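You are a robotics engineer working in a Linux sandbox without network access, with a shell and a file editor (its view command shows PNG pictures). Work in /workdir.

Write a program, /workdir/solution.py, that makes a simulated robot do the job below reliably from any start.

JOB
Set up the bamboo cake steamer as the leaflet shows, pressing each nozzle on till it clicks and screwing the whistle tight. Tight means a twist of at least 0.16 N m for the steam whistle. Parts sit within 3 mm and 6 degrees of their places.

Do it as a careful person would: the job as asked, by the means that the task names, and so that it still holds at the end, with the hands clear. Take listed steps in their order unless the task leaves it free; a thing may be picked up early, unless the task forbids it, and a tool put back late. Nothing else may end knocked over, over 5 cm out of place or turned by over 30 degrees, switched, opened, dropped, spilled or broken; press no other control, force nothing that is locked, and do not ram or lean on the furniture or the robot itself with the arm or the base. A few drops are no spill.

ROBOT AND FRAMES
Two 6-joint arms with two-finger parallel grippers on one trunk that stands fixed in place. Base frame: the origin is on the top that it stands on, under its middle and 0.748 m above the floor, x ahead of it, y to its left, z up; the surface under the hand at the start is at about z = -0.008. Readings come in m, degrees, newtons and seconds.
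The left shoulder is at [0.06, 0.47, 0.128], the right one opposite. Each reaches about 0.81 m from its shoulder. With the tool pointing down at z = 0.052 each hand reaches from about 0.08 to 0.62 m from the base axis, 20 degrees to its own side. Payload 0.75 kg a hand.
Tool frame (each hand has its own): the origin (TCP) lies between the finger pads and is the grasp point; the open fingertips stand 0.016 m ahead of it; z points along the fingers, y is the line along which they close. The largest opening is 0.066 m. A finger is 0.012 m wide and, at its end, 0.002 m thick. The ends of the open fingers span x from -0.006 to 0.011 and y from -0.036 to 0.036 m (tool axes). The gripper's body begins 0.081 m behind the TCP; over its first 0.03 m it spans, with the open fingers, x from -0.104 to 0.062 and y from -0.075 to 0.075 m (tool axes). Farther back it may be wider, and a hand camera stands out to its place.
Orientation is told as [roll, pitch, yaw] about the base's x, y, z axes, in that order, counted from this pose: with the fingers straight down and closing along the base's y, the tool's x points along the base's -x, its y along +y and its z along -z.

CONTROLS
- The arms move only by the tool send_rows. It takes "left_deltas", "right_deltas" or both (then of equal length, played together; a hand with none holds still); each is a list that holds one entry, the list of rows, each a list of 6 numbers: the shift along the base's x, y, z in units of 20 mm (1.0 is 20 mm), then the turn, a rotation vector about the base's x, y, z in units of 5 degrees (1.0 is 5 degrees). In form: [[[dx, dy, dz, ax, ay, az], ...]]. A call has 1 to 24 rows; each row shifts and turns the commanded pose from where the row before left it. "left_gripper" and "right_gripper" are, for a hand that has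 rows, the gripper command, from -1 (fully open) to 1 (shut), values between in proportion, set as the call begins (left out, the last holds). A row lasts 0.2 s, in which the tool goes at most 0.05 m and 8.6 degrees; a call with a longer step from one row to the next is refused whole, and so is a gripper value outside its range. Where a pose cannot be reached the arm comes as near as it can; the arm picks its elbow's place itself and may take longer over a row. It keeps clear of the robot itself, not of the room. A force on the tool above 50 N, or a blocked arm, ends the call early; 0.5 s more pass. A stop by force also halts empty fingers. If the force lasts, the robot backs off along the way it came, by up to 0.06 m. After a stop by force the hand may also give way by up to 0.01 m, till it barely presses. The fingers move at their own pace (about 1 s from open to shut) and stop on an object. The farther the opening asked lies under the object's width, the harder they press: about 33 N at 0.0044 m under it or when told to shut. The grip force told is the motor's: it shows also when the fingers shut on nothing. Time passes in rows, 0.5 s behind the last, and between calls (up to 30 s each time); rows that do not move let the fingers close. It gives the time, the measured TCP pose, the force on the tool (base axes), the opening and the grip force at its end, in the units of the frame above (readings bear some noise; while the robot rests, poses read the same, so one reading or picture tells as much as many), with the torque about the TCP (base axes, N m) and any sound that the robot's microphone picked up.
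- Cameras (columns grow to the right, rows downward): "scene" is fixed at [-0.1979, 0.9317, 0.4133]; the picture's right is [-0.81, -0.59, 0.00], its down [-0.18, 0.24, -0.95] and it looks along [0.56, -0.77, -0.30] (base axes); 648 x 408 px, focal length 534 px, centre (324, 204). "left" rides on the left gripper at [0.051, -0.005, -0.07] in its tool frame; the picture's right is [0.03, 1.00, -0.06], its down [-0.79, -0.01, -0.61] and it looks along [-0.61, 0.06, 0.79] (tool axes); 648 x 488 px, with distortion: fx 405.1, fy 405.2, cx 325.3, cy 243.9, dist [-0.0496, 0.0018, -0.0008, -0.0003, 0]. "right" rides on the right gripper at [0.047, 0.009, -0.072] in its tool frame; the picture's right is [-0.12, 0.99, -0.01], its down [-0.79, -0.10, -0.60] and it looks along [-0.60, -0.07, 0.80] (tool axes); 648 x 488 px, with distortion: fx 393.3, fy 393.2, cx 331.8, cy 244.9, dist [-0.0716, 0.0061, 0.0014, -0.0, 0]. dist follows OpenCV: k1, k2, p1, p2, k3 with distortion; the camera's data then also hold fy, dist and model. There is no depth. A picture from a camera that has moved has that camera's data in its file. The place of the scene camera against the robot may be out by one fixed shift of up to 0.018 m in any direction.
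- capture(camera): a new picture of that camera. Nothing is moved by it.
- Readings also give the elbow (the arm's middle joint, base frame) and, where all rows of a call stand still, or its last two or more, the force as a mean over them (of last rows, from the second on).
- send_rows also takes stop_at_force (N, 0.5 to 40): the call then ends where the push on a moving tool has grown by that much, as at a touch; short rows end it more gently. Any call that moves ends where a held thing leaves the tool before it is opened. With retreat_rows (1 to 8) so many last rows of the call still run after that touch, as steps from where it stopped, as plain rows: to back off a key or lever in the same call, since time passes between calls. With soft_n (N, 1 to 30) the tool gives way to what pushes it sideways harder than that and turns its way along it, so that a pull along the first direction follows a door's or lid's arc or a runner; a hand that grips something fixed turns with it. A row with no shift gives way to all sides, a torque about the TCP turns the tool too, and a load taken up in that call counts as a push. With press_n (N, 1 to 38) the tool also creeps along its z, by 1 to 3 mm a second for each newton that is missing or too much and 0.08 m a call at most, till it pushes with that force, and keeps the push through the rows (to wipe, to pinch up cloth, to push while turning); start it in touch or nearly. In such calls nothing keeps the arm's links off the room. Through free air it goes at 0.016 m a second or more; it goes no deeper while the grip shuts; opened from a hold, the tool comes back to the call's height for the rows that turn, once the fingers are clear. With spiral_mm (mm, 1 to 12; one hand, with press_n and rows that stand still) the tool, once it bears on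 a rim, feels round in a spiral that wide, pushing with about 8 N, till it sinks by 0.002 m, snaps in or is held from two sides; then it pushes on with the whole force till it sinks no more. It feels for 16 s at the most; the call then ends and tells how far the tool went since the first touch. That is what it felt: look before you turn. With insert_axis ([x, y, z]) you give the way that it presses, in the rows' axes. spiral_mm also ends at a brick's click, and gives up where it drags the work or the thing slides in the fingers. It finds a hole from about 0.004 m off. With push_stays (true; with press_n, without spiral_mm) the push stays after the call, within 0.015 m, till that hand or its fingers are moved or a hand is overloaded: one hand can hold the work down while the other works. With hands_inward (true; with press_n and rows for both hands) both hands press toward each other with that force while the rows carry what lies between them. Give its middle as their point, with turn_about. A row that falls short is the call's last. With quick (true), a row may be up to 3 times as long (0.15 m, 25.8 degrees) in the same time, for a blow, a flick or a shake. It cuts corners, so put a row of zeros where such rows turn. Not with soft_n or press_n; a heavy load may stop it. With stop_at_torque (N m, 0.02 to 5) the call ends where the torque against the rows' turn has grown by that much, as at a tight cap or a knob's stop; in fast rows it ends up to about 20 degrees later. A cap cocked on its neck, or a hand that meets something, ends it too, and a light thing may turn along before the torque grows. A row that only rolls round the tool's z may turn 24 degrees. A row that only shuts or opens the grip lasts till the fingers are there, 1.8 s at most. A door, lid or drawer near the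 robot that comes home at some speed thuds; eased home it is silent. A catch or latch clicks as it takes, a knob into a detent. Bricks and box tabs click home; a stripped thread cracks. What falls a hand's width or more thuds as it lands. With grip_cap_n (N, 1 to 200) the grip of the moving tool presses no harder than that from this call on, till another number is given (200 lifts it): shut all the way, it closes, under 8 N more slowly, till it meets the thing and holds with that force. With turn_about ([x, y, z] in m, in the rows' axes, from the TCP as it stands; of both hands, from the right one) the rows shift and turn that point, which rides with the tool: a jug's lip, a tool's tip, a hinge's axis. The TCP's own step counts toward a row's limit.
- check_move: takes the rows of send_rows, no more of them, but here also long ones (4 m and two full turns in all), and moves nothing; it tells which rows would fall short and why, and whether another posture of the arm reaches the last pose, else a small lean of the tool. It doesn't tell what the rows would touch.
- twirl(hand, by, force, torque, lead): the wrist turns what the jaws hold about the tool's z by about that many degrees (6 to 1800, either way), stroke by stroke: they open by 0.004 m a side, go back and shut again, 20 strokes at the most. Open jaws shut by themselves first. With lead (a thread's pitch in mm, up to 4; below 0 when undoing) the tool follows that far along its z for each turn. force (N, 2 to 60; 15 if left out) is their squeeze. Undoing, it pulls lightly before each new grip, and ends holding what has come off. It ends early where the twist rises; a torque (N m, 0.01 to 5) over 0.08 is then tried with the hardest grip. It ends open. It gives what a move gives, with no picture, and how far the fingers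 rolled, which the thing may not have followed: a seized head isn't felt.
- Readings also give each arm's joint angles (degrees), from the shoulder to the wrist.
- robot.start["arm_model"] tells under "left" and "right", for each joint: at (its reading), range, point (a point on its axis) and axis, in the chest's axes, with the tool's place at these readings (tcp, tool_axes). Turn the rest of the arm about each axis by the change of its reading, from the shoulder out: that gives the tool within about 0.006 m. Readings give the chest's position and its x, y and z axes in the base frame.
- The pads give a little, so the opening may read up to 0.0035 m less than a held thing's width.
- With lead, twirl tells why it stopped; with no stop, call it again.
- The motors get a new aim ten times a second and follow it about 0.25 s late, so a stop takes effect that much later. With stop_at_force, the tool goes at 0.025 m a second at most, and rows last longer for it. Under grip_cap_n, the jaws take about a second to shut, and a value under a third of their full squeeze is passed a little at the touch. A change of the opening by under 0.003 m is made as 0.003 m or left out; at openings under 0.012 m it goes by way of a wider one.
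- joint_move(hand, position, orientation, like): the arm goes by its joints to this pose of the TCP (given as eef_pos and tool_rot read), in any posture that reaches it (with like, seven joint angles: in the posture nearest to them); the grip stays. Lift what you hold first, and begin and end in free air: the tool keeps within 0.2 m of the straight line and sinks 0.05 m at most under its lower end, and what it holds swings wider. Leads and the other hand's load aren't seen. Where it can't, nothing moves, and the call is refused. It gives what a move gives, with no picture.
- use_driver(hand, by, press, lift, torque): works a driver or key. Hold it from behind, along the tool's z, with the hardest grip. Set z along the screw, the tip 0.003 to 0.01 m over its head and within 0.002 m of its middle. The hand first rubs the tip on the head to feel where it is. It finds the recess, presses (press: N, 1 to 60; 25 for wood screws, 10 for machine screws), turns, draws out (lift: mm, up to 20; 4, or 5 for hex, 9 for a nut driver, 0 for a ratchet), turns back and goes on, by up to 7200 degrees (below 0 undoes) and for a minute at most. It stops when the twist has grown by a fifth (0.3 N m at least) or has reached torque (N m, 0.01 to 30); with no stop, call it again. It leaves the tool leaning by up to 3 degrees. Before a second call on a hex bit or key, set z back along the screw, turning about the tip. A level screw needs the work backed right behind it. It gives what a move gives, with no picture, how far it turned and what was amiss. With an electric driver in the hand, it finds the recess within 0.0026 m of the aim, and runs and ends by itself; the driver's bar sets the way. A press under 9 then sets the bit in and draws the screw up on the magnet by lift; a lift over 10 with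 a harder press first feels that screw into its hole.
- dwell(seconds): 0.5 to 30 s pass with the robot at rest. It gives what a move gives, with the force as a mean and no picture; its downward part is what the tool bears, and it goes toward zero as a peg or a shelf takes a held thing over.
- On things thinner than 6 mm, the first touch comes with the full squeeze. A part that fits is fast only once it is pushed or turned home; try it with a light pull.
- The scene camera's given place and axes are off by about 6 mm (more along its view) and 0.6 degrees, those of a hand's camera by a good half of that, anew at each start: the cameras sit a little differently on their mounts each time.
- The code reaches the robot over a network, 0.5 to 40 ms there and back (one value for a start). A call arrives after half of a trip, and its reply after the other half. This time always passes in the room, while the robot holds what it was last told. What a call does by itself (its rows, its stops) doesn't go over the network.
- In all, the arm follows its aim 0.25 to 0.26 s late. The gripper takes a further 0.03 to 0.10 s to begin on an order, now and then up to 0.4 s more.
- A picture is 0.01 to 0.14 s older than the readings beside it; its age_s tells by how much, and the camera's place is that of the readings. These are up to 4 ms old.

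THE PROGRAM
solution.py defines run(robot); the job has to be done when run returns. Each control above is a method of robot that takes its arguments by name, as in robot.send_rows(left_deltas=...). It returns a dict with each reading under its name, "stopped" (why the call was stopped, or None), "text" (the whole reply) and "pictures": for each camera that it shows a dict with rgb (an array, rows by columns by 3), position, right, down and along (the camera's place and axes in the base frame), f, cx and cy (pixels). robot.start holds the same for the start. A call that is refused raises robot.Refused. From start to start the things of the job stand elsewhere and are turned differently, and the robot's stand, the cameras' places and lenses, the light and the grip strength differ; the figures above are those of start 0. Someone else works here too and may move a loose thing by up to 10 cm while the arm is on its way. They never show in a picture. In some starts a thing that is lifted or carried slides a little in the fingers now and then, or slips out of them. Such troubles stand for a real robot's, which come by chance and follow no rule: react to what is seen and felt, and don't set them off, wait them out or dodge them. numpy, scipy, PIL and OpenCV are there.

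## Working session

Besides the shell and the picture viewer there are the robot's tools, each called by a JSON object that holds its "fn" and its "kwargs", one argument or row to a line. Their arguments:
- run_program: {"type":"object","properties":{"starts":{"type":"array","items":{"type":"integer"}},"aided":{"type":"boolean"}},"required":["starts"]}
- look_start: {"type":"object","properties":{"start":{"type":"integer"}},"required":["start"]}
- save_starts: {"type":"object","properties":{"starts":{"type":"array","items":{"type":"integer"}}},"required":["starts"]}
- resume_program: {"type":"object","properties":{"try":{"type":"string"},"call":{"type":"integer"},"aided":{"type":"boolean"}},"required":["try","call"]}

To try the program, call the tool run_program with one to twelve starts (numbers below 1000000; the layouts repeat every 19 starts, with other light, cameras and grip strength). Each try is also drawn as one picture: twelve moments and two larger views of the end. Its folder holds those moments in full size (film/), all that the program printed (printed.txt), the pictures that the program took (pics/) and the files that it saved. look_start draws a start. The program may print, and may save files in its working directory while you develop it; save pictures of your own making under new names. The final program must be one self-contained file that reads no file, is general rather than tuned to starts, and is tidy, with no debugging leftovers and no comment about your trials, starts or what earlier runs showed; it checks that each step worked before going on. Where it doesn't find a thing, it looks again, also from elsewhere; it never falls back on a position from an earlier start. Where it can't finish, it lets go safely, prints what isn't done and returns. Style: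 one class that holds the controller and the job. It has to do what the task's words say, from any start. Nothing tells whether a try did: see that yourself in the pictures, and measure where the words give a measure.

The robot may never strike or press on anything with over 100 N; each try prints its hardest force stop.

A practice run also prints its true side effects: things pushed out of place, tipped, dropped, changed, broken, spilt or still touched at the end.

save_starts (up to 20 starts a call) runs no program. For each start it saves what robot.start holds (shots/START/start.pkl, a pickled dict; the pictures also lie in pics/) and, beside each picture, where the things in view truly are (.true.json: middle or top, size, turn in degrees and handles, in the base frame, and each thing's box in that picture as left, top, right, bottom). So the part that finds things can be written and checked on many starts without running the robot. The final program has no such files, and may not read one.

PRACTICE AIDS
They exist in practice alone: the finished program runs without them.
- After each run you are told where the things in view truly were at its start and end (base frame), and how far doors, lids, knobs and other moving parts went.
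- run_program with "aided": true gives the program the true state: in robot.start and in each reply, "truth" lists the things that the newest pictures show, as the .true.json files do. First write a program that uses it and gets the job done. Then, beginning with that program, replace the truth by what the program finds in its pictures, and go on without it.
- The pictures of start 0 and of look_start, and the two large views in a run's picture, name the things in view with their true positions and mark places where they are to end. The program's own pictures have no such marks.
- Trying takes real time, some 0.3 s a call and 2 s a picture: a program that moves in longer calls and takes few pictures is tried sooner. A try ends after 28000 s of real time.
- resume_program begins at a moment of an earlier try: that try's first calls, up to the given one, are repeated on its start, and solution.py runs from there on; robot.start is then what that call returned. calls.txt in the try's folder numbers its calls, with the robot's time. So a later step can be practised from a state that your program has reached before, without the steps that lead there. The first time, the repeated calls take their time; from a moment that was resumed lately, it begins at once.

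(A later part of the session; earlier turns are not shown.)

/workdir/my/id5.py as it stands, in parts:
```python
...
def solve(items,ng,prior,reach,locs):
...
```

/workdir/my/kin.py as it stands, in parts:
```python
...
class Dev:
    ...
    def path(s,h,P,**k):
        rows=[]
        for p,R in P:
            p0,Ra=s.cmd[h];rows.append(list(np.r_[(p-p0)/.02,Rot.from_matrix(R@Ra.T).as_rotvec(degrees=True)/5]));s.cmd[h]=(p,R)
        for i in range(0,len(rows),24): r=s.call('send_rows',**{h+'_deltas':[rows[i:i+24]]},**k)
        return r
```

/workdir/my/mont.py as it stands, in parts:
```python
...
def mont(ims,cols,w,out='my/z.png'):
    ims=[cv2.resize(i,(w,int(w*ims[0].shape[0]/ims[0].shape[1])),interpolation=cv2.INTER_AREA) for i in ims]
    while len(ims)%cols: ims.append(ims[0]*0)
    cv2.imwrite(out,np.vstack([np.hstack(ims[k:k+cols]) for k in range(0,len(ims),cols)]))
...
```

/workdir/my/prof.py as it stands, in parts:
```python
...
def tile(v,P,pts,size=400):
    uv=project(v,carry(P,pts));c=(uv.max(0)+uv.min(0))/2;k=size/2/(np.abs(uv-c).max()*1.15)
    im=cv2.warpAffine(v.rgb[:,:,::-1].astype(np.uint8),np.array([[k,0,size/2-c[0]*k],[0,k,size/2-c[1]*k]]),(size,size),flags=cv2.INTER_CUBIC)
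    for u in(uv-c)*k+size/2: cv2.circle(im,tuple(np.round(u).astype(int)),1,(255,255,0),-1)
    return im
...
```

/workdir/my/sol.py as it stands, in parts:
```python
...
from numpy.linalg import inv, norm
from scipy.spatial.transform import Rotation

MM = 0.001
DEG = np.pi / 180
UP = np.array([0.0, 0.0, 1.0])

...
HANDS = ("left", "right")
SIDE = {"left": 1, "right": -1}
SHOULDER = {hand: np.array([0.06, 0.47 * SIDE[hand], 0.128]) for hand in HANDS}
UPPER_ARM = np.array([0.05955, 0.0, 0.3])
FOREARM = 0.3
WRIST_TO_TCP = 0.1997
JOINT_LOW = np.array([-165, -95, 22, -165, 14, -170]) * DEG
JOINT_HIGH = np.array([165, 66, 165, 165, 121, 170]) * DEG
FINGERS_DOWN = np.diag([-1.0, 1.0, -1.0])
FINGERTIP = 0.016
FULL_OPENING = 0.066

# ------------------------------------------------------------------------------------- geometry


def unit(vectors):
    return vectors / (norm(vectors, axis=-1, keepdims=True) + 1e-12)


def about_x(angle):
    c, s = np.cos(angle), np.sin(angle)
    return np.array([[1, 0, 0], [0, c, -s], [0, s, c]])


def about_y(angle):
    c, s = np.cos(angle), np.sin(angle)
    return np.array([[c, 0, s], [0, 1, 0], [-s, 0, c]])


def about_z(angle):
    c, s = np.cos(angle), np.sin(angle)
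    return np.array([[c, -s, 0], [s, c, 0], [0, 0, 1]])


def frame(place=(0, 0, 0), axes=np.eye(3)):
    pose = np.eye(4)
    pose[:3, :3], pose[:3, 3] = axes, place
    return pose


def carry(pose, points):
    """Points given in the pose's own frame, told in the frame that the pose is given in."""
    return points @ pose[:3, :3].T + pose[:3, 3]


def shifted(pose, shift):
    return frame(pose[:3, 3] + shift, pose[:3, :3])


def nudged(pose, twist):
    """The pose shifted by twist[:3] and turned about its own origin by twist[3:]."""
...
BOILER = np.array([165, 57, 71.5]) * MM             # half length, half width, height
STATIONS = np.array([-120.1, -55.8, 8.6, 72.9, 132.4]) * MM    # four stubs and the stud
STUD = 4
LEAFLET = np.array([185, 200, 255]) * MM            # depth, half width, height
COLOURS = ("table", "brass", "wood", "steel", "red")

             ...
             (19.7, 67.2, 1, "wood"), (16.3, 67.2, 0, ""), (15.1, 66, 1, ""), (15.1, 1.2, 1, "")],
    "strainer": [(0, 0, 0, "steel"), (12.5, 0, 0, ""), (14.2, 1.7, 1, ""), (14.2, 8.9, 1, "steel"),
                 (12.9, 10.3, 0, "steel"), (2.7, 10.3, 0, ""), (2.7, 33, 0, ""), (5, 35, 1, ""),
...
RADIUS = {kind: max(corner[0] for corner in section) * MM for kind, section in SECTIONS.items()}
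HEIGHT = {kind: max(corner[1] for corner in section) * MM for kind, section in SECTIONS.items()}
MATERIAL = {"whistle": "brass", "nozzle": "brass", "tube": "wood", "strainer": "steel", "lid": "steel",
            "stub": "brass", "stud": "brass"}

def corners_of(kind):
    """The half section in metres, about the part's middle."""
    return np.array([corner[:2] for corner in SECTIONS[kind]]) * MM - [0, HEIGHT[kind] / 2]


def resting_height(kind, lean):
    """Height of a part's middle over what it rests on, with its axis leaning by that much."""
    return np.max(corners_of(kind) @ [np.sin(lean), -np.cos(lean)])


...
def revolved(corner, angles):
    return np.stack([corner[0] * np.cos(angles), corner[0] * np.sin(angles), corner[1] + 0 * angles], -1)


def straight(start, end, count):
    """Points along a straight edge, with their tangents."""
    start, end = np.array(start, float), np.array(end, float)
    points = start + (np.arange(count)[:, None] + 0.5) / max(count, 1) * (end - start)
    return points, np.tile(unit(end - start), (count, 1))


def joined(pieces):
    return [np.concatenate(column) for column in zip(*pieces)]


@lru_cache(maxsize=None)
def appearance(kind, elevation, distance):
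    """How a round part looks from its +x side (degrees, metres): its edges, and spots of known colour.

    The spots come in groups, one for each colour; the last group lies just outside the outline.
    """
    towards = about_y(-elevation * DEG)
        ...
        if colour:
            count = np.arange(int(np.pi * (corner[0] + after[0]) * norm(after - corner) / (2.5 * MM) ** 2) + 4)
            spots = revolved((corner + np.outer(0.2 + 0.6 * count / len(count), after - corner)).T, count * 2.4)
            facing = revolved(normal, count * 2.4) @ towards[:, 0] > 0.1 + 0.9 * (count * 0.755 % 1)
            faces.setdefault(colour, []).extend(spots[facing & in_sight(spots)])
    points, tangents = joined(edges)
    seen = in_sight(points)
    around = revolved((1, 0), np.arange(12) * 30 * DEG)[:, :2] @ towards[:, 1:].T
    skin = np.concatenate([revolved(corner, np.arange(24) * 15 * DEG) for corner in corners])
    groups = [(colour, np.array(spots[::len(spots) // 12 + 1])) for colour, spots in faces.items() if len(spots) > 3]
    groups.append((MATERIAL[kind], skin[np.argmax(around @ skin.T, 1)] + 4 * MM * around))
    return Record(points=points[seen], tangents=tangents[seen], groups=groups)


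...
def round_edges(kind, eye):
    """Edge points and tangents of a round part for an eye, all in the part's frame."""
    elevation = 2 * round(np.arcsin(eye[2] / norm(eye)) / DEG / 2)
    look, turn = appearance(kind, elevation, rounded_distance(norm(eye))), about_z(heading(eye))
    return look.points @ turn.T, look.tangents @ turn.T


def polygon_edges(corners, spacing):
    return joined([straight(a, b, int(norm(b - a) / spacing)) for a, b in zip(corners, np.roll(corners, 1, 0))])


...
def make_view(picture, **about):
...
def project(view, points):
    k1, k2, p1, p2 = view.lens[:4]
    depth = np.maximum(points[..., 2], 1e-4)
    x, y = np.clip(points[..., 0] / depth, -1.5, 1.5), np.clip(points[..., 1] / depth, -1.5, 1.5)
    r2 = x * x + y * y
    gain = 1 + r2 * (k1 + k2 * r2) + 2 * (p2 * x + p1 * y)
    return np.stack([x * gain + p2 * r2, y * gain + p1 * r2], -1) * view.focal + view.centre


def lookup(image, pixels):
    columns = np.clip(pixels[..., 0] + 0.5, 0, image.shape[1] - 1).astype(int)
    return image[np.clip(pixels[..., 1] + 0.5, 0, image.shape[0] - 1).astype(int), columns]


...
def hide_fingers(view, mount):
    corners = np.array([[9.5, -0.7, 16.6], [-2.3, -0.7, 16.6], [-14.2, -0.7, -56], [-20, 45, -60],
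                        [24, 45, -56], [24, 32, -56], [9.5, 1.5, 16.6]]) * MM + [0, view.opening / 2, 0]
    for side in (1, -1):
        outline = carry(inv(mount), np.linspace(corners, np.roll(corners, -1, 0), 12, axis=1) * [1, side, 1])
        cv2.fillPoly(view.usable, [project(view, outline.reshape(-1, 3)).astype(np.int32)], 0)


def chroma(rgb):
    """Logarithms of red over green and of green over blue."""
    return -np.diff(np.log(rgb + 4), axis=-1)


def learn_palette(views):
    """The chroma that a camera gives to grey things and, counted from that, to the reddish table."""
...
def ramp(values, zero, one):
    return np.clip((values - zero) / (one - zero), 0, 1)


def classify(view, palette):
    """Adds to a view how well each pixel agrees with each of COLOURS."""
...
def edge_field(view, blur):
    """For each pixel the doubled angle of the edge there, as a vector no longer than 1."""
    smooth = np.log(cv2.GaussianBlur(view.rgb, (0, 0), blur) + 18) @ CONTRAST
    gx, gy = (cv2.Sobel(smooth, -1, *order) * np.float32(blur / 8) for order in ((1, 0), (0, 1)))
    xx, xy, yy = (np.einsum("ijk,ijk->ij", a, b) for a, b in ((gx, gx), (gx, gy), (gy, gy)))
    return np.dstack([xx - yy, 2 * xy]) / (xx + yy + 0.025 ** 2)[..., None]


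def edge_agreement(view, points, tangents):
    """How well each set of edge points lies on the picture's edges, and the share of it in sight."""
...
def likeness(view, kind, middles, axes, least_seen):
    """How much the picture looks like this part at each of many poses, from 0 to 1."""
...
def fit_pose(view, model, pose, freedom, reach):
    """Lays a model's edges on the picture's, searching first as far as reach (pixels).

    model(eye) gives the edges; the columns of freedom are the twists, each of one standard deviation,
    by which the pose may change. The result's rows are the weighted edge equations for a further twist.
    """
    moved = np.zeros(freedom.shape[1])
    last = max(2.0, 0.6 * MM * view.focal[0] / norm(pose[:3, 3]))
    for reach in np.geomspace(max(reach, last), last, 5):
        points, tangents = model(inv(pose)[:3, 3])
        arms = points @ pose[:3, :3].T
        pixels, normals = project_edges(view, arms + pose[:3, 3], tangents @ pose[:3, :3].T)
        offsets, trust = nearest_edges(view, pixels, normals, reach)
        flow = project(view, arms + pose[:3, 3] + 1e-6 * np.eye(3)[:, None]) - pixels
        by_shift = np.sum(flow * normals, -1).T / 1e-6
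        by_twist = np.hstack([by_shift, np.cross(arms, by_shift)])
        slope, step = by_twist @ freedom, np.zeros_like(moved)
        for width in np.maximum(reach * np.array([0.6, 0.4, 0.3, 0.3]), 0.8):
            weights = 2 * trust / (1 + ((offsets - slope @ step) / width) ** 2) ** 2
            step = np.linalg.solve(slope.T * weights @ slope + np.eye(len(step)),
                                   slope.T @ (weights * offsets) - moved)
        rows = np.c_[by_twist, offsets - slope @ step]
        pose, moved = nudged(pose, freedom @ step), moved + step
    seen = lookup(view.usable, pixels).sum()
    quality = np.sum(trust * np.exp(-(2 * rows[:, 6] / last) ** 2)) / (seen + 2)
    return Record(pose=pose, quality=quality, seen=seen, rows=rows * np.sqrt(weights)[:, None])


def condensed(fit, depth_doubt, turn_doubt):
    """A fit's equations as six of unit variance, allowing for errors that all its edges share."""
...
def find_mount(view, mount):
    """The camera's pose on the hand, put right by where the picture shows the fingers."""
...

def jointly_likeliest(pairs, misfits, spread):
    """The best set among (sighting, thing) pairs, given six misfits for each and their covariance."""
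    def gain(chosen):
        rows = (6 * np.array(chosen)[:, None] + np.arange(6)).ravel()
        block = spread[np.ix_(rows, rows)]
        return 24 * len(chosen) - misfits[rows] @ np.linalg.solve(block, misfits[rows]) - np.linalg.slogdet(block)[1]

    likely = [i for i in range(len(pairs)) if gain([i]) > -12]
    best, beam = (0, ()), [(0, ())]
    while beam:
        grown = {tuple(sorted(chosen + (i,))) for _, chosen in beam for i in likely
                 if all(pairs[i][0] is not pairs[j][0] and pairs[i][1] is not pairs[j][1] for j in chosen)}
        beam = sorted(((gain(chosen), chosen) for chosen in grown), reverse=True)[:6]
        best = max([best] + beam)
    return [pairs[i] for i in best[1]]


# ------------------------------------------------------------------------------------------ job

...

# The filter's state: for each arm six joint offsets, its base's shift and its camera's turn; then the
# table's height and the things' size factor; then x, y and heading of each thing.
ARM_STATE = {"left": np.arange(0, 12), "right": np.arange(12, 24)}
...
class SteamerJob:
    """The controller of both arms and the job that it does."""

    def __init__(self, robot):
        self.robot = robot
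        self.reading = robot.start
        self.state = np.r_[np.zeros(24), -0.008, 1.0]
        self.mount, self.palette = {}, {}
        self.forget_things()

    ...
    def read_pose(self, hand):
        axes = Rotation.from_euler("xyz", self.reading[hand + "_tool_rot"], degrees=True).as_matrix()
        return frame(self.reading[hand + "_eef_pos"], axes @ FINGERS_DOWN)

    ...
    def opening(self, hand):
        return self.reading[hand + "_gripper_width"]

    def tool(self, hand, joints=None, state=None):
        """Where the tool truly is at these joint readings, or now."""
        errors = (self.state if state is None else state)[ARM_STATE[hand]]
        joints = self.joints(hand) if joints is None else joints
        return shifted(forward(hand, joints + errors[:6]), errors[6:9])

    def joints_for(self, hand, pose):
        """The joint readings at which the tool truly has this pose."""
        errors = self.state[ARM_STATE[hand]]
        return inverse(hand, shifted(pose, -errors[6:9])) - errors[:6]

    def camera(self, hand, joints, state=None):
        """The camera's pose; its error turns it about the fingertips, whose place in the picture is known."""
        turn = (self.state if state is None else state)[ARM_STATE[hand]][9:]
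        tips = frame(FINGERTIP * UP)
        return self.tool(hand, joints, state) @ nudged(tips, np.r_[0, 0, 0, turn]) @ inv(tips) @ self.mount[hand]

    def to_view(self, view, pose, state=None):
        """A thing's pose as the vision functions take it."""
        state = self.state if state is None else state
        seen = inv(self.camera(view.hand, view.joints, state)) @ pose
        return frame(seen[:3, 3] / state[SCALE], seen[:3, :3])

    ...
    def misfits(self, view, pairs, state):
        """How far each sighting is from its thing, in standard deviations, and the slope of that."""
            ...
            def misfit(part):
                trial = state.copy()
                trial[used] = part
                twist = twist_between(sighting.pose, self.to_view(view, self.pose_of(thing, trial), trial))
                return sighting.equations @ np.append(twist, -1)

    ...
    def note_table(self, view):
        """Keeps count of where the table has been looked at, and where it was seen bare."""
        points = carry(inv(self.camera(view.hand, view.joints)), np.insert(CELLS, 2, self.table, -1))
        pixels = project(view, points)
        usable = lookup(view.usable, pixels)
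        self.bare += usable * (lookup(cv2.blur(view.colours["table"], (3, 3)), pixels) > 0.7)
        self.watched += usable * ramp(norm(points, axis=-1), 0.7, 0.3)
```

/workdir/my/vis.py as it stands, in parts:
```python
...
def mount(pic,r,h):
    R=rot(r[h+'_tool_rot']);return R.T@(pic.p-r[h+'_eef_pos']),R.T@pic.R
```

```bash
cd /workdir && cat > my/t6.py <<'E'
import sys,glob,json;sys.path.insert(0,'my')
from t2 import *
ims=[]
for k in range(19):
    r=pickle.load(open('shots/%d/start.pkl'%k,'rb'));p=r['pictures']['scene']
    if abs(p['position'][1])<.6: continue
    v=make_view(p);C=inv(frame(p['position'],np.array([p['right'],p['down'],p['along']]).T))
    X,Z=np.meshgrid(np.arange(-.5,.2,.002),np.arange(.85,-.05,-.002));uv=project(v,carry(C,np.stack([X,0*X,Z],-1))).astype(np.float32)
    im=cv2.remap(p['rgb'][:,:,::-1].copy(),uv,None,cv2.INTER_LINEAR);c=(im.sum(2)>0)[:,50:300].mean();im[25::50]=(0,255,0);im[:,::50]=(0,255,0);ims.append((c,k,im))
ims.sort(key=lambda a:-a[0]);print([a[1] for a in ims])
A=[a[2] for a in ims[:2]]
for f in('my/cal_1.pkl','my/cal_12.pkl'):
    J,V,T=pickle.load(open(f,'rb'));B=[]
    for v in V:
        uv=project(v,carry(inv(J.camera(v.hand,v.joints)),np.stack([X,0*X,Z],-1))).astype(np.float32)
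        im=cv2.remap(v.rgb[:,:,::-1].copy(),uv,None,cv2.INTER_LINEAR);c=lookup(v.usable,uv)[200:425,170:270].mean()*abs(J.camera(v.hand,v.joints)[1,3]);im[25::50]=(0,255,0);im[:,::50]=(0,255,0);B.append((c,im))
    A.append(max(B,key=lambda a:a[0])[1])
mont(A,4,350)
E
python my/t6.py
```

```text
[11, 8, 1, 2, 15, 13, 10, 4, 12, 18, 9, 6, 17, 0, 7]
```

View /workdir/my/z.png

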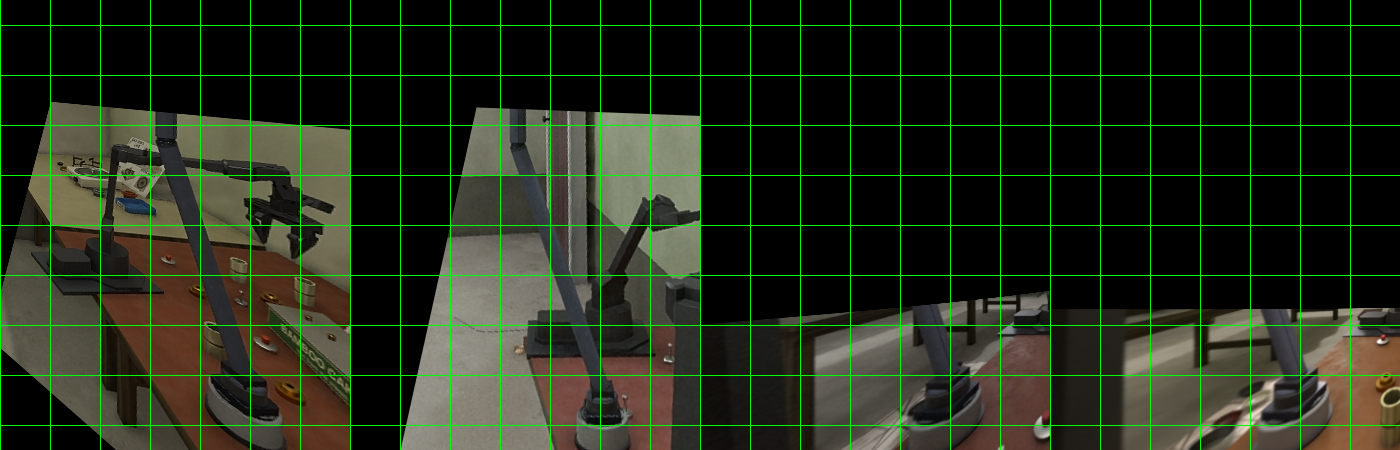

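```bash
cd /workdir && cat > my/ed.py <<'E'
import glob
def _find(a):
    fs=[f for f in sorted(glob.glob('/workdir/src/*.py')) if a in open(f).read()]
    assert len(fs)==1 and open(fs[0]).read().count(a)==1,('match',a[:70],fs)
    return fs[0],open(fs[0]).read()
def rep(a,b):
    f,s=_find(a);open(f,'w').write(s.replace(a,b))
def fn(name,new,method=False):
    """replace a whole function or method"""
    ind='    ' if method else '';a='\n'+ind+'def '+name+'(';f,s=_find(a);i=s.index(a)+1;L=s[i:].split('\n');k=1
    while k<len(L) and (L[k].strip()=='' or L[k].startswith(ind+'    ')): k+=1
    if new.strip():
        while L[k-1].strip()=='': k-=1
        s=s[:i]+new.strip('\n')+'\n'+'\n'.join(L[k:])
    else: s=s[:i]+'\n'.join(L[k:])
    open(f,'w').write(s)
def me(name,new): fn(name,new,True)
E
python - <<'E'
import sys;sys.path.insert(0,'my')
s=open('src/1_geometry.py').read()
s=s[:s.index('FULL_OPENING = 0.066')]+'''FULL_OPENING = 0.066
# Balls (x, y, z, radius; mm, tool frame) that wrap one finger, counted from its pad, and the hand's body.
FINGER_BALLS = np.array([[0, 0.7, 14, 2], [7, 0.7, 14, 2], [3.4, 2.5, 8, 4], [3.5, 4.5, -1, 6.5],
                         [3.5, 7, -13, 10], [4, 10, -28, 13], [4.5, 14, -46, 18], [4.5, 18, -68, 24]]) * MM
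BODY_BALLS = np.array([[0, -56, -95, 24], [0, 56, -95, 24], [0, -25, -100, 30], [0, 25, -100, 30],
                       [50, 0, -76, 19], [42, 0, -105, 24], [-45, 0, -120, 30], [-82, -14, -120, 27],
                       [-82, 14, -120, 27], [0, 0, -145, 45], [0, 0, -200, 45]]) * MM
MAST = np.array([[0, 0, 0], [0, 0, 0.08], [-0.165, 0, 0.56], [-0.165, 0, 1.0]])

# ------------------------------------------------------------------------------------- geometry
# Most of these functions take whole arrays of angles, points or poses as well as single ones.


def unit(vectors):
    return vectors / (norm(vectors, axis=-1, keepdims=True) + 1e-12)


def about(axis, angle):
    i, j = (axis + 1) % 3, (axis + 2) % 3
    matrix = np.zeros(np.shape(angle) + (3, 3))
    matrix[..., axis, axis] = 1
    matrix[..., i, i] = matrix[..., j, j] = np.cos(angle)
    matrix[..., j, i], matrix[..., i, j] = np.sin(angle), -np.sin(angle)
    return matrix


def frame(place=(0, 0, 0), axes=np.eye(3)):
    pose = np.zeros(np.broadcast_shapes(np.shape(place)[:-1], axes.shape[:-2]) + (4, 4))
    pose[..., :3, :3], pose[..., :3, 3], pose[..., 3, 3] = axes, place, 1
    return pose


def carry(pose, points):
    """Points given in the pose's own frame, told in the frame that the pose is given in."""
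    return points @ np.swapaxes(pose[..., :3, :3], -1, -2) + pose[..., None, :3, 3]


def shifted(pose, shift):
    return frame(pose[..., :3, 3] + shift, pose[..., :3, :3])


def nudged(pose, twist):
    """The pose shifted by twist[:3] and turned about its own origin by twist[3:]."""
    return frame(pose[:3, 3] + twist[..., :3], Rotation.from_rotvec(twist[..., 3:]).as_matrix() @ pose[:3, :3])


def twist_between(start, end):
    turn = Rotation.from_matrix(end[..., :3, :3] @ np.swapaxes(start[..., :3, :3], -1, -2)).as_rotvec()
    return np.concatenate([end[..., :3, 3] - start[..., :3, 3], turn], -1)


def heading(vector):
    return np.arctan2(vector[..., 1], vector[..., 0])


def pointing(azimuth, tilt):
    """Tool axes with the fingers closing level and raised from straight down toward the azimuth."""
    return about(Z, azimuth) @ about(Y, -tilt) @ FINGERS_DOWN


def slopes(function, at):
    """The value and the Jacobian of a function that takes many arguments at once."""
    values = function(at + 1e-6 * np.eye(len(at) + 1, len(at)))
    return values[-1], (values[:-1] - values[-1]).T / 1e-6


def outside(excess):
    """Signed distance to a box or cylinder, from how far a point exceeds each of its bounds."""
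    return norm(np.maximum(excess, 0), axis=-1) + np.minimum(np.max(excess, axis=-1), 0)


def from_rod(points, start, end):
    share = np.clip((points - start) @ (end - start) / np.sum((end - start) ** 2), 0, 1)
    return norm(points - start - share[..., None] * (end - start), axis=-1)


def elbow_of(hand, joints):
    return SHOULDER[hand] + about(Z, joints[..., 0]) @ about(Y, joints[..., 1]) @ UPPER_ARM


def forward(hand, joints):
    waist, shoulder, elbow, twist, bend, roll = np.moveaxis(joints, -1, 0)
    forearm = about(Z, waist) @ about(Y, shoulder + elbow - np.pi / 2)
    axes = forearm @ about(X, twist) @ about(Y, bend) @ about(X, roll) @ about(Y, np.pi / 2)
    return frame(elbow_of(hand, joints) + FOREARM * forearm[..., 0] + WRIST_TO_TCP * axes[..., 2], axes)


def inverse(hand, pose):
    """Joint angles for a tool pose, elbow up; out of reach, those of the straight arm."""
    wrist = pose[..., :3, 3] - WRIST_TO_TCP * pose[..., :3, 2] - SHOULDER[hand]
    upper, crank = norm(UPPER_ARM), np.arctan2(UPPER_ARM[0], UPPER_ARM[2])
    bend = np.arccos(np.clip((np.sum(wrist ** 2, -1) - upper ** 2 - FOREARM ** 2) / (2 * upper * FOREARM), -1, 1))
    lean = (np.arccos(unit(wrist)[..., 2]) - np.arctan2(FOREARM * np.sin(bend), upper + FOREARM * np.cos(bend)))
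    rest = about(Y, np.pi / 2 - lean - bend) @ about(Z, -heading(wrist)) @ pose[..., :3, :3] @ about(Y, -np.pi / 2)
    return np.stack([heading(wrist), lean - crank, bend + crank, np.arctan2(rest[..., 1, 0], -rest[..., 2, 0]),
                     np.arccos(np.clip(rest[..., 0, 0], -1, 1)), np.arctan2(rest[..., 0, 1], rest[..., 0, 2])], -1)


def joint_room(joints):
    """How far the joints are from the nearest of their limits."""
    return np.minimum(joints - JOINT_LOW, JOINT_HIGH - joints).min(-1)


def friction(hand, joints):
    """By how much each joint's command must lead it: against gravity, and to either side of that."""
    reach = norm(forward(hand, joints)[:2, 3] - SHOULDER[hand][:2])
    return (np.array([0, -0.3 - 1.6 * reach, -0.5, 0, 0, 0]) * DEG,
            np.array([0.18, 0.4 + 1.2 * reach, 0.4, 0.2, 0.3, 0.27]) * DEG)


'''
s=s.replace('UP = np.array','X, Y, Z = range(3)\nUP = np.array')
open('src/1_geometry.py','w').write(s)
import glob
for f in glob.glob('src/[234]*'):
    s=open(f).read()
    for a in 'xyz': s=s.replace('about_%s('%a,'about(%s, '%a.upper())
    s=s.replace('**about','**details');open(f,'w').write(s)
from ed import *
rep('LEAFLET = np.array([185, 200, 255]) * MM            # depth, half width, height\n','LEAFLET_RIDGE = (0.3, 0.632)                        # behind and above its front edge, in widths\n')
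rep('''

def corners_of(kind):''','''# Height of each part's lower end over the boiler's top, once it is in place.
SEAT = {"stub": 0, "stud": 0, "whistle": 4 * MM, "nozzle": 0, "tube": 11.55 * MM, "strainer": 23.1 * MM,
        "lid": 71.6 * MM}


def seat_of(kind, station):
    """Where a part's middle belongs, from the middle of the boiler's top."""
    return np.array([STATIONS[station], 0, SEAT[kind] + HEIGHT[kind] / 2])


def corners_of(kind):''')
fn('polygon_edges','''
def boiler_edges(stacks, eye):
    """The rim of the boiler's top and the outermost thing at each station."""
    corners = BOILER * [[1, 1, 0], [1, -1, 0], [-1, -1, 0], [-1, 1, 0]]
    edges = [straight(a, b, int(norm(b - a) / (5 * MM))) for a, b in zip(corners, np.roll(corners, 1, 0))]
    for station, stack in enumerate(stacks):
        kind = "tube" if stack[-1] == "strainer" else stack[-1]
        points, tangents = round_edges(kind, eye - seat_of(kind, station))
        edges.append((points + seat_of(kind, station), tangents))
    return joined(edges)
''')
fn('jointly_likeliest','''
def jointly_likeliest(pairs, misfits, spread):
    """The best one-to-one choice among pairs, given some misfits for each and their covariance."""
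    def gain(chosen):
        rows = np.arange(len(misfits)).reshape(len(pairs), -1)[list(chosen)].ravel()
        block = spread[np.ix_(rows, rows)]
        surprise = misfits[rows] @ np.linalg.solve(block, misfits[rows]) + np.linalg.slogdet(block)[1]
        return 28 * len(chosen) - surprise

    likely = [i for i in range(len(pairs)) if gain([i]) > -12]
    best, beam = (0, ()), [(0, ())]
    while beam:
        grown = {tuple(sorted(chosen + (i,))) for _, chosen in beam for i in likely
                 if all(pairs[i][0] is not pairs[j][0] and pairs[i][1] is not pairs[j][1] for j in chosen)}
        beam = sorted(((gain(chosen), chosen) for chosen in grown), reverse=True)[:15]
        best = max([best] + beam)
    return [pairs[i] for i in best[1]]
''')
rep('''

def chroma(rgb):''','''

def hide(view, points):
    """Leaves out of the search what lies behind the convex body that these points span."""
    ahead = points[points[:, 2] > 0.01]
    if len(ahead) > 2:
        cv2.fillConvexPoly(view.usable, cv2.convexHull(project(view, ahead).astype(np.int32)), 0)


def chroma(rgb):''')
rep('''    depth = np.maximum(points[..., 2], 1e-4)
    x, y = np.clip(points[..., 0] / depth, -1.5, 1.5), np.clip(points[..., 1] / depth, -1.5, 1.5)
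''','''    depth = np.maximum(points[..., 2], np.hypot(points[..., 0], points[..., 1]) / 1.7 + 1e-9)
    x, y = points[..., 0] / depth, points[..., 1] / depth
''')
E
cat > src/4_map.py <<'E'
# ------------------------------------------------------------------------------------------ job

ORDER = ("whistle", "nozzle", "tube", "strainer", "lid")
# How far each part's axis leans from upright (degrees) in the ways that it can rest.
USUAL_RESTS = {"whistle": (0, 96), "nozzle": (0,), "tube": (0,), "strainer": (0,), "lid": (0,)}

# The filter's state: for each arm six joint offsets, its base's shift and its camera's turn; then the
# table's height and the things' size factor; then x, y and heading of each thing.
ARM_STATE = {"left": slice(0, 12), "right": slice(12, 24)}
TABLE, SCALE = 24, 25
ARM_DOUBT = np.r_[np.array([1.5, 0.8, 0.8, 3.5, 1.5, 3.5]) * DEG, np.array([5, 5, 2]) * MM, [0.4 * DEG] * 3]
CELL = 0.005
CELLS = np.stack(np.meshgrid(np.arange(-0.3, 0.9, CELL), np.arange(-0.85, 0.85, CELL), indexing="ij"), -1)

# High, drawn-in poses that are safe before anything is known. For the left arm: the azimuth from its
# shoulder, the TCP's distance and height, the hand's further turn and its tilt (degrees, metres).
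PARKED = (10, 0.25, 0.26, 0, -10)
SURVEY = [(0, 0.25, 0.31, 0, -20), (25, 0.27, 0.27, 30, -22), (20, 0.30, 0.32, 0, 2), (-5, 0.29, 0.33, 0, 5),
          (-15, 0.30, 0.30, -70, -10), (-25, 0.22, 0.24, 0, -30), (-30, 0.32, 0.34, 0, 5),
          (-45, 0.30, 0.32, 0, -15), (-55, 0.36, 0.34, 0, 5), (-72, 0.38, 0.33, 60, 0),
          (-70, 0.22, 0.25, 0, -30), (-78, 0.33, 0.32, 0, -8), (-105, 0.27, 0.29, 0, -15)]


class Unfinished(Exception):
    """A step that could not be done."""


class SteamerJob:
    """The controller of both arms and the job that it does."""

    def __init__(self, robot):
        self.robot = robot
        self.reading = robot.start
        self.aim = dict.fromkeys(HANDS)         # commanded joint angles, where known
        self.held = dict.fromkeys(HANDS)
        self.mount, self.palette, self.last_view = {}, {}, {}
        self.state = np.r_[np.zeros(24), -0.008, 1.0]
        self.spread = np.diag(np.r_[ARM_DOUBT, ARM_DOUBT, 8 * MM, 0.05] ** 2)
        self.loose = []
        self.boiler = self.room = None
        self.stacks = [["stud" if station == STUD else "stub"] for station in range(len(STATIONS))]
        self.bare = np.zeros(CELLS.shape[:2], bool)
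        self.watched = np.zeros(CELLS.shape[:2])

    # ------------------------------------------------------------------ where things are

    @property
    def table(self):
        return self.state[TABLE]

    @property
    def scale(self):
        return self.state[SCALE]

    def parts(self, kind=None):
        """The loose parts that have been seen well enough, the surest first."""
        sure = [part for part in self.loose if part.credit > 0.5 and kind in (None, part.kind)]
        return sorted(sure, key=lambda part: -part.credit)

    def lacking(self, kind):
        """The stations that still need a part of this kind."""
        return [station for station, stack in enumerate(self.stacks)
                if kind not in stack and (station == STUD) == (kind == "whistle")]

    def new_thing(self, kind, pose, lean, height):
        slot = len(self.state) + np.arange(3)
        self.state = np.r_[self.state, pose[:2, 3], heading(pose[:3, 1]) - np.pi / 2]
        self.spread = np.pad(self.spread, (0, 3))
        thing = Record(kind=kind, slot=slot, lean=lean, height=height, credit=0.0)
        self.loosen(thing, 0.1)
        return thing

    def loosen(self, thing, distance):
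        """Tells the filter that a thing may have moved by about so much."""
        self.spread[thing.slot, thing.slot] += np.square([distance, distance, min(20 * distance, 0.3)])

    def forget(self, thing):
        self.loose = [other for other in self.loose if other is not thing]

    def pose_of(self, thing, state=None):
        state = self.state if state is None else state
        x, y, turn = state[..., thing.slot].T
        place = np.stack([x, y, state[..., TABLE] + state[..., SCALE] * thing.height], -1)
        return frame(place, about(Z, turn) @ about(Y, thing.lean))

    def seat(self, kind, station):
        return self.pose_of(self.boiler) @ frame(seat_of(kind, station) * self.scale)

    def read_pose(self, hand):
        axes = Rotation.from_euler("xyz", self.reading[hand + "_tool_rot"], degrees=True).as_matrix()
        return frame(self.reading[hand + "_eef_pos"], axes @ FINGERS_DOWN)

    def joints(self, hand):
        return inverse(hand, self.read_pose(hand))

    def opening(self, hand):
        return self.reading[hand + "_gripper_width"]

    def tool(self, hand, joints=None, state=None):
        """Where the tool truly is at these joint readings, or now."""
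        errors = (self.state if state is None else state)[..., ARM_STATE[hand]]
        joints = self.joints(hand) if joints is None else joints
        return shifted(forward(hand, joints + errors[..., :6]), errors[..., 6:9])

    def joints_for(self, hand, pose):
        """The joint readings at which the tool truly has this pose."""
        errors = self.state[ARM_STATE[hand]]
        return inverse(hand, shifted(pose, -errors[6:9])) - errors[:6]

    def camera(self, hand, joints, state=None):
        """The camera's pose; its error turns it about the fingertips, whose place in the picture is known."""
        turn = (self.state if state is None else state)[..., ARM_STATE[hand]][..., 9:]
        error = frame(FINGERTIP * UP, Rotation.from_rotvec(turn).as_matrix()) @ frame(-FINGERTIP * UP)
        return self.tool(hand, joints, state) @ error @ self.mount[hand]

    def to_view(self, view, pose, state=None):
        """A thing's pose as the vision functions take it."""
        state = self.state if state is None else state
        seen = inv(self.camera(view.hand, view.joints, state)) @ pose
        return frame(seen[..., :3, 3] / state[..., SCALE, None], seen[..., :3, :3])

    def from_view(self, view, pose):
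        return self.camera(view.hand, view.joints) @ frame(pose[:3, 3] * self.scale, pose[:3, :3])

    def sighting_misfit(self, sighting, thing, state):
        pose = self.to_view(sighting.view, self.pose_of(thing, state), state)
        return twist_between(sighting.pose, pose) @ sighting.equations[:, :6].T - sighting.equations[:, 6]

    def linearised(self, misfit, pairs):
        return slopes(lambda state: np.hstack([misfit(*pair, state) for pair in pairs]), self.state)

    def match(self, misfit, pairs):
        if not pairs:
            return []
        values, slope = self.linearised(misfit, pairs)
        return jointly_likeliest(pairs, values, slope @ self.spread @ slope.T + np.eye(len(values)))

    def learn(self, misfit, pairs):
        """The iterated Kalman update; pairs that fit the others badly count less."""
        if not pairs:
            return
        prior = self.state
        for repeat in range(3):
            values, slope = self.linearised(misfit, pairs)
            if repeat:
                squares = np.sum(values.reshape(len(pairs), -1) ** 2, 1)
                weights = np.repeat(1 / np.sqrt(1 + squares / 12), len(values) // len(pairs))
                values, slope = values * weights, slope * weights[:, None]
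            gain = np.linalg.solve(slope @ self.spread @ slope.T + np.eye(len(values)), slope @ self.spread).T
            self.state = prior - gain @ (values + slope @ (prior - self.state))
        kept = np.eye(len(prior)) - gain @ slope
        self.spread = kept @ self.spread @ kept.T + gain @ gain.T

    # ------------------------------------------------------------------ looking

    def take_picture(self, hand):
        picture = self.robot.capture(camera=hand)["pictures"][hand]
        axes = Rotation.from_matrix(np.array([picture[axis] for axis in ("right", "down", "along")]).T)
        told_mount = inv(self.read_pose(hand)) @ frame(picture["position"], axes.as_matrix())
        return make_view(picture, hand=hand, joints=self.joints(hand), opening=self.opening(hand),
                         told_mount=told_mount)

    def prepare(self, view):
        self.last_view[view.hand] = view
        hide_fingers(view, self.mount[view.hand])
        classify(view, self.palette[view.hand])
        view.field = edge_field(view, np.clip(0.45 / self.camera(view.hand, view.joints)[2, 3], 1, 3))

    def spot_parts(self, view, rests, level=0.0):
        """All parts that a picture shows resting in one of these ways, at this level over the table."""
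        camera = self.camera(view.hand, view.joints)
        into, drop = inv(camera), camera[2, 3] - self.table - level * self.scale
        steps = np.arange(-1, 1, 2.5 * MM / (drop + 0.2)) * (drop + 0.2)
        grid = np.stack(np.meshgrid(steps, steps, [-drop]), -1).reshape(-1, 3) @ camera[:3, :3] / self.scale
        grid = grid[norm(grid[:, :2], axis=1) < 1.2 * grid[:, 2]]
        found = []
        for kind, lean in ((kind, lean * DEG) for kind in rests for lean in rests[kind]):
            middles = grid + resting_height(kind, lean) * into[:3, 2]
            span = int(RADIUS[kind] * view.focal[0] / (drop + 0.05)) * 2 + 1
            nearby = cv2.blur(view.colours[MATERIAL[kind]] * view.usable, (span, span)) * view.usable
            middles = middles[lookup(nearby, project(view, middles)) > 0.15]
            turns = np.arange(0, 360, 10 if np.sin(lean) > 0.01 else 360) * DEG
            axes = into[:3, :3] @ about(Z, turns) @ about(Y, lean)
            scores = likeness(view, kind, np.repeat(middles, len(axes), 0),
                              np.tile(axes[:, :, 2], (len(middles), 1)), 0.7).reshape(-1, len(axes))
            for _ in range(8):
                if not scores.size or scores.max() < 0.25:
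                    break
                where, turn = np.unravel_index(scores.argmax(), scores.shape)
                freedom = freedoms(into, [4 * MM, 4 * MM, 0.04 * drop], [2, 2, 10 * (len(axes) > 1)])
                found.append(fit_part(view, kind, frame(middles[where], axes[turn]), freedom))
                found[-1].lean, found[-1].height = lean, resting_height(kind, lean) + level
                scores[norm(middles - middles[where], axis=1) < RADIUS[kind]] = 0
        return found

    def note_parts(self, view, fits):
        """Matches good fits with the parts known so far, adds the others, and returns the parts seen."""
        sightings = []
        for fit in sorted(fits, key=lambda fit: -fit.merit * fit.seen ** 0.25):
            aside = [norm(np.cross(other.pose[:3, 3], unit(fit.pose[:3, 3]))) for other in sightings]
            if fit.merit > 0.44 and min(aside, default=1) > 24 * MM:
                fit.equations, fit.place = condensed(fit, 0.02, 5 * DEG), self.from_view(view, fit.pose)
                sightings.append(fit)
        pairs = self.match(self.sighting_misfit, [
            (sighting, part) for sighting, part in product(sightings, self.loose)
            if (part.kind, part.lean, part.height) == (sighting.kind, sighting.lean, sighting.height)
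            and norm(self.state[part.slot[:2]] - sighting.place[:2, 3]) < 0.08])
        for sighting in sightings:
            if not any(sighting is matched for matched, _ in pairs):
                self.loose.append(self.new_thing(sighting.kind, sighting.place, sighting.lean, sighting.height))
                pairs.append((sighting, self.loose[-1]))
        self.learn(self.sighting_misfit, pairs)
        for sighting, part in pairs:
            part.credit = min(part.credit + sighting.merit, 2.0)
        return [part for _, part in pairs]

    def drop_stale_parts(self, view, seen):
        """Forgets parts whose place shows bare table, or another part."""
        for part in [part for part in self.loose if not any(part is other for other in seen)]:
            pose = self.pose_of(part)
            pixels = project(view, carry(self.to_view(view, pose), 0.7 * skin_of(part.kind)))
            gone = np.mean(lookup(view.colours["table"], pixels) * lookup(view.usable, pixels)) > 0.8
            rivals = [other for other in seen if norm(self.pose_of(other)[:2, 3] - pose[:2, 3]) < 22 * MM]
            if gone or any(other.kind == part.kind or other.credit > part.credit for other in rivals):
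                self.forget(part)

    def note_table(self, view):
        """Keeps count of where the table has been looked at, and where it was seen bare."""
        points = carry(inv(self.camera(view.hand, view.joints)), np.insert(CELLS, 2, self.table, -1))
        pixels = project(view, points)
        usable = lookup(view.usable, pixels) > 0
        self.bare |= usable & (lookup(cv2.blur(view.colours["table"], (3, 3)), pixels) > 0.7)
        self.watched += usable * ramp(norm(points, axis=-1), 0.65, 0.3)

    def fit_boiler(self, view, pose, reach):
        into = inv(self.camera(view.hand, view.joints))
        pose = self.to_view(view, pose)
        return fit_pose(view, lambda eye: boiler_edges(self.stacks, eye), pose,
                        freedoms(into, [reach, reach, 2 * MM], [0.3, 0.3, 1.5]),
                        reach * view.focal[0] / inv(pose)[2, 3])

    def note_boiler(self, view):
        """Updates the boiler's pose; tells whether the picture showed it there."""
        fit = self.fit_boiler(view, self.pose_of(self.boiler), 4 * MM)
        if fit.seen < 60 or fit.quality < 0.4:
            return False
        fit.equations = condensed(fit, 0.004, 0.3 * DEG)
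        self.learn(self.sighting_misfit, [(fit, self.boiler)])
        return True

    def find_boiler(self, views):
        """Tries each way in which two of the stubs seen could be two of the boiler's stations."""
        poses = []
        stubs = [self.pose_of(stub)[:3, 3] for stub in self.parts("stub")]
        for (first, second), (a, b) in product(combinations(stubs, 2), permutations(STATIONS * self.scale, 2)):
            if abs(norm(second - first) - abs(b - a)) < 4 * MM:
                poses.append(frame(first, about(Z, heading((second - first) * (b - a)))) @ frame([-a, 0, 0]))
        if not poses:
            return
        scores = np.zeros(len(poses))
        for view, (number, pose) in product(views, enumerate(poses)):
            pose = self.to_view(view, pose)
            points, tangents = boiler_edges(self.stacks, inv(pose)[:3, 3])
            scores[number] += np.prod(edge_agreement(view, carry(pose, points), tangents @ pose[:3, :3].T))
        self.boiler = self.new_thing("boiler", poses[scores.argmax()], 0.0, BOILER[2])
        if sum(self.note_boiler(view) for view in views) < 2:
            self.boiler = None

    def find_room(self):
        """The table's outline, the wall at its far edge and the leaflet, which makes a notch in that edge."""
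        bare = cv2.morphologyEx(self.bare.astype(np.uint8), cv2.MORPH_OPEN, np.ones((4, 4)), anchor=(1, 1))
        _, labels, stats, _ = cv2.connectedComponentsWithStats(bare)
        cells = CELLS[(bare > 0) & (stats[labels, cv2.CC_STAT_AREA] * CELL ** 2 > 0.04)]
        turn = ((cv2.minAreaRect(cells.astype(np.float32))[2] + 45) % 90 - 45) * DEG
        depth, across = (cells @ about(Z, turn)[:2, :2]).T
        strips = np.arange(across.min(), across.max(), CELL)
        ends = np.array([depth[abs(across - strip) <= CELL / 2].max(initial=-1, where=depth[abs(across - strip) <= CELL / 2] < depth.max() - 0.07) for strip in strips])
        covered = np.r_[False, ends < depth.max() - 0.12, False]
        runs = np.flatnonzero(np.diff(covered)).reshape(-1, 2)
        if not len(runs):
            return
        first, last = runs[np.argmax(np.diff(runs))]
        self.room = Record(axes=about(Z, turn), low=np.array([depth.min(), across.min()]),
                           high=np.array([depth.max(), across.max()]), leaflet_width=(last - first + 1) * CELL,
                           leaflet_front=np.array([np.percentile(ends[first:last], 70), strips[first:last].mean()]))

    def survey(self):
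        """Calibrates each arm on the parts that it sees, joins the two arms' maps and finds the boiler."""
        views, maps = [], []
        for hand in HANDS:
            self.travel(hand, self.survey_pose(hand, *PARKED), opening=FULL_OPENING)
        for hand in HANDS:
            own = []
            for entry in SURVEY:
                self.move(hand, [self.joints_for(hand, self.survey_pose(hand, *entry))], rest=1)
                own.append(self.take_picture(hand))
            self.travel(hand, self.survey_pose(hand, *PARKED))
            self.mount[hand] = np.median([find_mount(view, own[0].told_mount) for view in own[::2]], 0)
            self.palette[hand] = learn_palette(own)
            views += own
        for hand in HANDS:
            self.loose = []
            for view in views:
                if view.hand == hand:
                    self.prepare(view)
                    self.note_parts(view, self.spot_parts(view, USUAL_RESTS)
                                    + self.spot_parts(view, {"stub": (0,)}, BOILER[2]))
            maps.append(self.parts())
        twins = [(a, b) for a, b in product(*maps) if a.kind == b.kind]
        self.learn(twin_misfit, self.match(twin_misfit, twins))
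        self.loose = maps[0] + maps[1]
        self.find_boiler(views)
        self.loose = []
        for view in views:
            self.note_table(view)
        self.find_room()
        for view in views:
            self.note_surroundings(view, USUAL_RESTS)

    def note_surroundings(self, view, rests):
        """Notes the parts on the table, leaving out what the boiler and the leaflet cover."""
        into, usable = inv(self.camera(view.hand, view.joints)), view.usable.copy()
        box = np.array(list(product(np.linspace(-1, 1, 12), np.linspace(-1, 1, 4), (-1, 0))))
        hide(view, carry(into @ self.pose_of(self.boiler), box * BOILER * self.scale))
        for station, stack in enumerate(self.stacks):
            for kind in stack:
                hide(view, carry(self.to_view(view, self.seat(kind, station)), skin_of(kind)))
        seen = self.note_parts(view, self.spot_parts(view, rests))
        self.drop_stale_parts(view, seen)
        view.usable = usable
        return seen

    @staticmethod
    def survey_pose(hand, azimuth, distance, height, turn, tilt):
        place = SHOULDER[hand] * [1, 1, 0] + about(Z, SIDE[hand] * azimuth * DEG) @ [distance, 0, height]
        return frame(place, pointing(SIDE[hand] * (azimuth + turn) * DEG, tilt * DEG))

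E
cat > src/5_motion.py <<'E'
    # ------------------------------------------------------------------ keeping clear

    def free_space(self, hand, points, skip=None):
        """Distance from points to all that a hand must not touch, the table and skip left aside.

        skip is a loose part or a station's stack.
        """
        other = HANDS[hand == "left"]
        joints = self.joints(other)
        tool, elbow = self.tool(other), elbow_of(other, joints)
        wrist = tool[:3, 3] - WRIST_TO_TCP * tool[:3, 2]
        gaps = [from_rod(points, a, b) - radius for a, b, radius in (
            (MAST[0], MAST[1], 0.04), (MAST[1], MAST[2], 0.03), (MAST[2], MAST[3], 0.03),
            (SHOULDER[other], elbow, 0.07), (elbow, wrist, 0.07), (wrist, tool[:3, 3], 0.12))]
        cylinders = [(MAST[0], 0.056, 0.035)] + [(SHOULDER[side] * [1, 1, 0], 0.085, 0.17) for side in HANDS]
        gaps += [outside(abs(points - [0.01, 0.47 * side, 0]) - [0.16, 0.105, 0.02]) for side in (1, -1)]
        if self.room:
            room, width = self.room, self.room.leaflet_width
            local = points @ room.axes - [*room.leaflet_front, self.table]
            face = unit(np.array([-LEAFLET_RIDGE[1], 0, LEAFLET_RIDGE[0]]))
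            gaps.append(room.high[0] - points @ room.axes[:, 0])
            gaps.append(np.maximum.reduce([local @ face, abs(local[..., 1]) - width / 2,
                                           local[..., 2] - LEAFLET_RIDGE[1] * width]) - 8 * MM)
        if self.boiler:
            half = BOILER * [1, 1, 0.5] * self.scale
            gaps.append(outside(abs(carry(inv(self.pose_of(self.boiler)), points) + half * UP) - half))
            cylinders += [(self.seat(kind, station)[:3, 3], RADIUS[kind] * self.scale, HEIGHT[kind] * self.scale / 2)
                          for station, stack in enumerate(self.stacks) if stack is not skip for kind in stack]
        for part in self.parts():
            if part is not skip:
                pose, radius, half = self.pose_of(part), RADIUS[part.kind], HEIGHT[part.kind] / 2
                gaps.append(from_cylinder(carry(inv(pose), points), radius * self.scale, half * self.scale))
        gaps += [from_cylinder(points - middle, radius, half) for middle, radius, half in cylinders]
        return np.minimum.reduce(gaps)

    def clearance(self, hand, joints, opening, skip=None, load=None):
        """For many sets of joint angles, the least gap that the arm and its load leave.

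        The fingertips, whose place is known best, may come nearer to things than the rest.
        """
        finger = FINGER_BALLS + [0, opening / 2, 0, 0]
        balls = np.vstack([finger, finger * [1, -1, 1, 1], BODY_BALLS])
        balls[:, 3] += 0.06 * (FINGERTIP - balls[:, 2]) - 5 * MM
        if load:
            skin = carry(load.grasp, skin_of(load.kind)[::7] * self.scale)
            balls = np.vstack([balls, np.insert(skin, 3, 5 * MM, 1)])
        tools = self.tool(hand, joints)
        wrists = tools[:, :3, 3] - WRIST_TO_TCP * tools[:, :3, 2]
        forearm = np.linspace(elbow_of(hand, joints), wrists, 5, endpoint=False, axis=1)
        points = np.concatenate([carry(tools, balls[:, :3]), forearm], 1)
        gaps = np.minimum(self.free_space(hand, points, skip), points[..., 2] - self.table)
        return np.min(gaps - np.r_[balls[:, 3], [0.045] * 5], 1)

    def route(self, hand, goal):
        """Joint angles to pass through on a short way to the goal that keeps well clear of things."""
        start, opening, load = self.joints(hand), self.opening(hand), self.held[hand]
        opening = opening if load else FULL_OPENING
        nodes = [start, goal]
        for joints in (start, goal, (start + goal) / 2):
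            pose = self.tool(hand, joints)
            inward = unit((SHOULDER[hand] - pose[:3, 3]) * [1, 1, 0])
            for rise, back in ((0.04, 0), (0.04, 0.04), (0.1, 0.02), (0.1, 0.1), (0.03, 0.15), (0.2, 0.1)):
                nodes.append(self.joints_for(hand, shifted(pose, rise * UP + back * inward)))
            nodes.append(np.array([joints[0], -20 * DEG, 100 * DEG, 0, 105 * DEG, joints[5]]))
        nodes = np.array(nodes[:2] + [node for node in nodes[2:] if joint_room(node) > 0])
        ends = self.clearance(hand, nodes[:2], opening, load=load)
        lengths = norm((nodes[:, None] - nodes) * JOINT_WEIGHT, axis=-1) + 0.05
        checked = set()
        while True:
            came_from = dijkstra(lengths, indices=1, return_predecessors=True)[1]
            way = [0]
            while way[-1] != 1:
                way.append(came_from[way[-1]])
            fresh = [leg for leg in zip(way, way[1:]) if leg not in checked]
            if not fresh:
                break
            for a, b in fresh:
                steps = np.linspace(nodes[a], nodes[b], int(norm((nodes[a] - nodes[b]) * JOINT_WEIGHT) / 0.012) + 2)
                away = norm((steps[:, None] - nodes[:2]) * JOINT_WEIGHT, axis=-1)
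                wanted = np.minimum(np.min(ends - 2 * MM + 0.15 * away, 1), 0.03)
                gaps = self.clearance(hand, steps, opening, load=load)
                lengths[a, b] += 50 * np.max(wanted - gaps, initial=0) + 100 * np.any(gaps < np.minimum(wanted, 4 * MM))
                lengths[b, a] = lengths[a, b]
                checked |= {(a, b), (b, a)}
        if lengths[way[:-1], way[1:]].max() > 100:
            raise Unfinished("there is no clear way for the %s arm" % hand)
        return nodes[way[1:]]

    # ------------------------------------------------------------------ moving

    def command(self, control, **arguments):
        self.reading = getattr(self.robot, control)(**arguments)
        return self.reading

    def send(self, hand, aims, opening=None, rest=0, pace=1.0, **options):
        """Leads the command through these joint angles; returns why the arm was stopped, if it was."""
        path = [self.joints(hand) if self.aim[hand] is None else self.aim[hand]]
        for aim in aims:
            fine = forward(hand, np.linspace(path[-1], aim, 21))
            twists = twist_between(fine[:-1], fine[1:]) * 20
            rows = max(norm(twists[:, :3], axis=1).max() / 0.045, norm(twists[:, 3:], axis=1).max() / (8 * DEG))
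            path.extend(np.linspace(path[-1], aim, int(rows / pace) + 2)[1:])
        poses = forward(hand, np.array(path + path[-1:] * rest))
        rows = twist_between(poses[:-1], poses[1:]) / np.repeat([20 * MM, 5 * DEG], 3)
        if opening is not None:
            options[hand + "_gripper"] = float(np.clip(1 - 2 * opening / FULL_OPENING, -1, 1))
        known = self.aim[hand] is not None and "press_n" not in options
        for first in range(0, len(rows), 24):
            self.command("send_rows", **{hand + "_deltas": [rows[first:first + 24].round(6).tolist()]}, **options)
            if self.reading["stopped"]:
                break
        self.aim[hand] = path[-1] if known and not self.reading["stopped"] else None
        return self.reading["stopped"]

    def regain_aim(self, hand):
        """After a stop or a pressing call the commanded pose isn't known: sets it anew, in free air."""
        joints = self.joints(hand)
        self.aim[hand] = joints + friction(hand, joints)[0]
        pose = forward(hand, self.aim[hand])
        angles = Rotation.from_matrix(pose[:3, :3] @ FINGERS_DOWN).as_euler("xyz", degrees=True)
        self.command("joint_move", hand=hand, position=pose[:3, 3].tolist(), orientation=angles.tolist(),
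                     like=list(self.reading[hand + "_joint angles"]))

    def move(self, hand, goals, **options):
        """Goes through these joint readings, with the command leading by what gravity and friction take."""
        joints, aims = self.joints(hand), []
        sag = friction(hand, joints)[0]
        lead = -sag if self.aim[hand] is None else self.aim[hand] - joints - sag
        for goal in goals:
            sag, band = friction(hand, goal)
            if self.aim[hand] is not None:
                way = np.sign(goal - joints)
                needed = way * np.where(abs(goal - joints) > 3 * DEG, band, np.maximum(way * lead, 0.7 * band))
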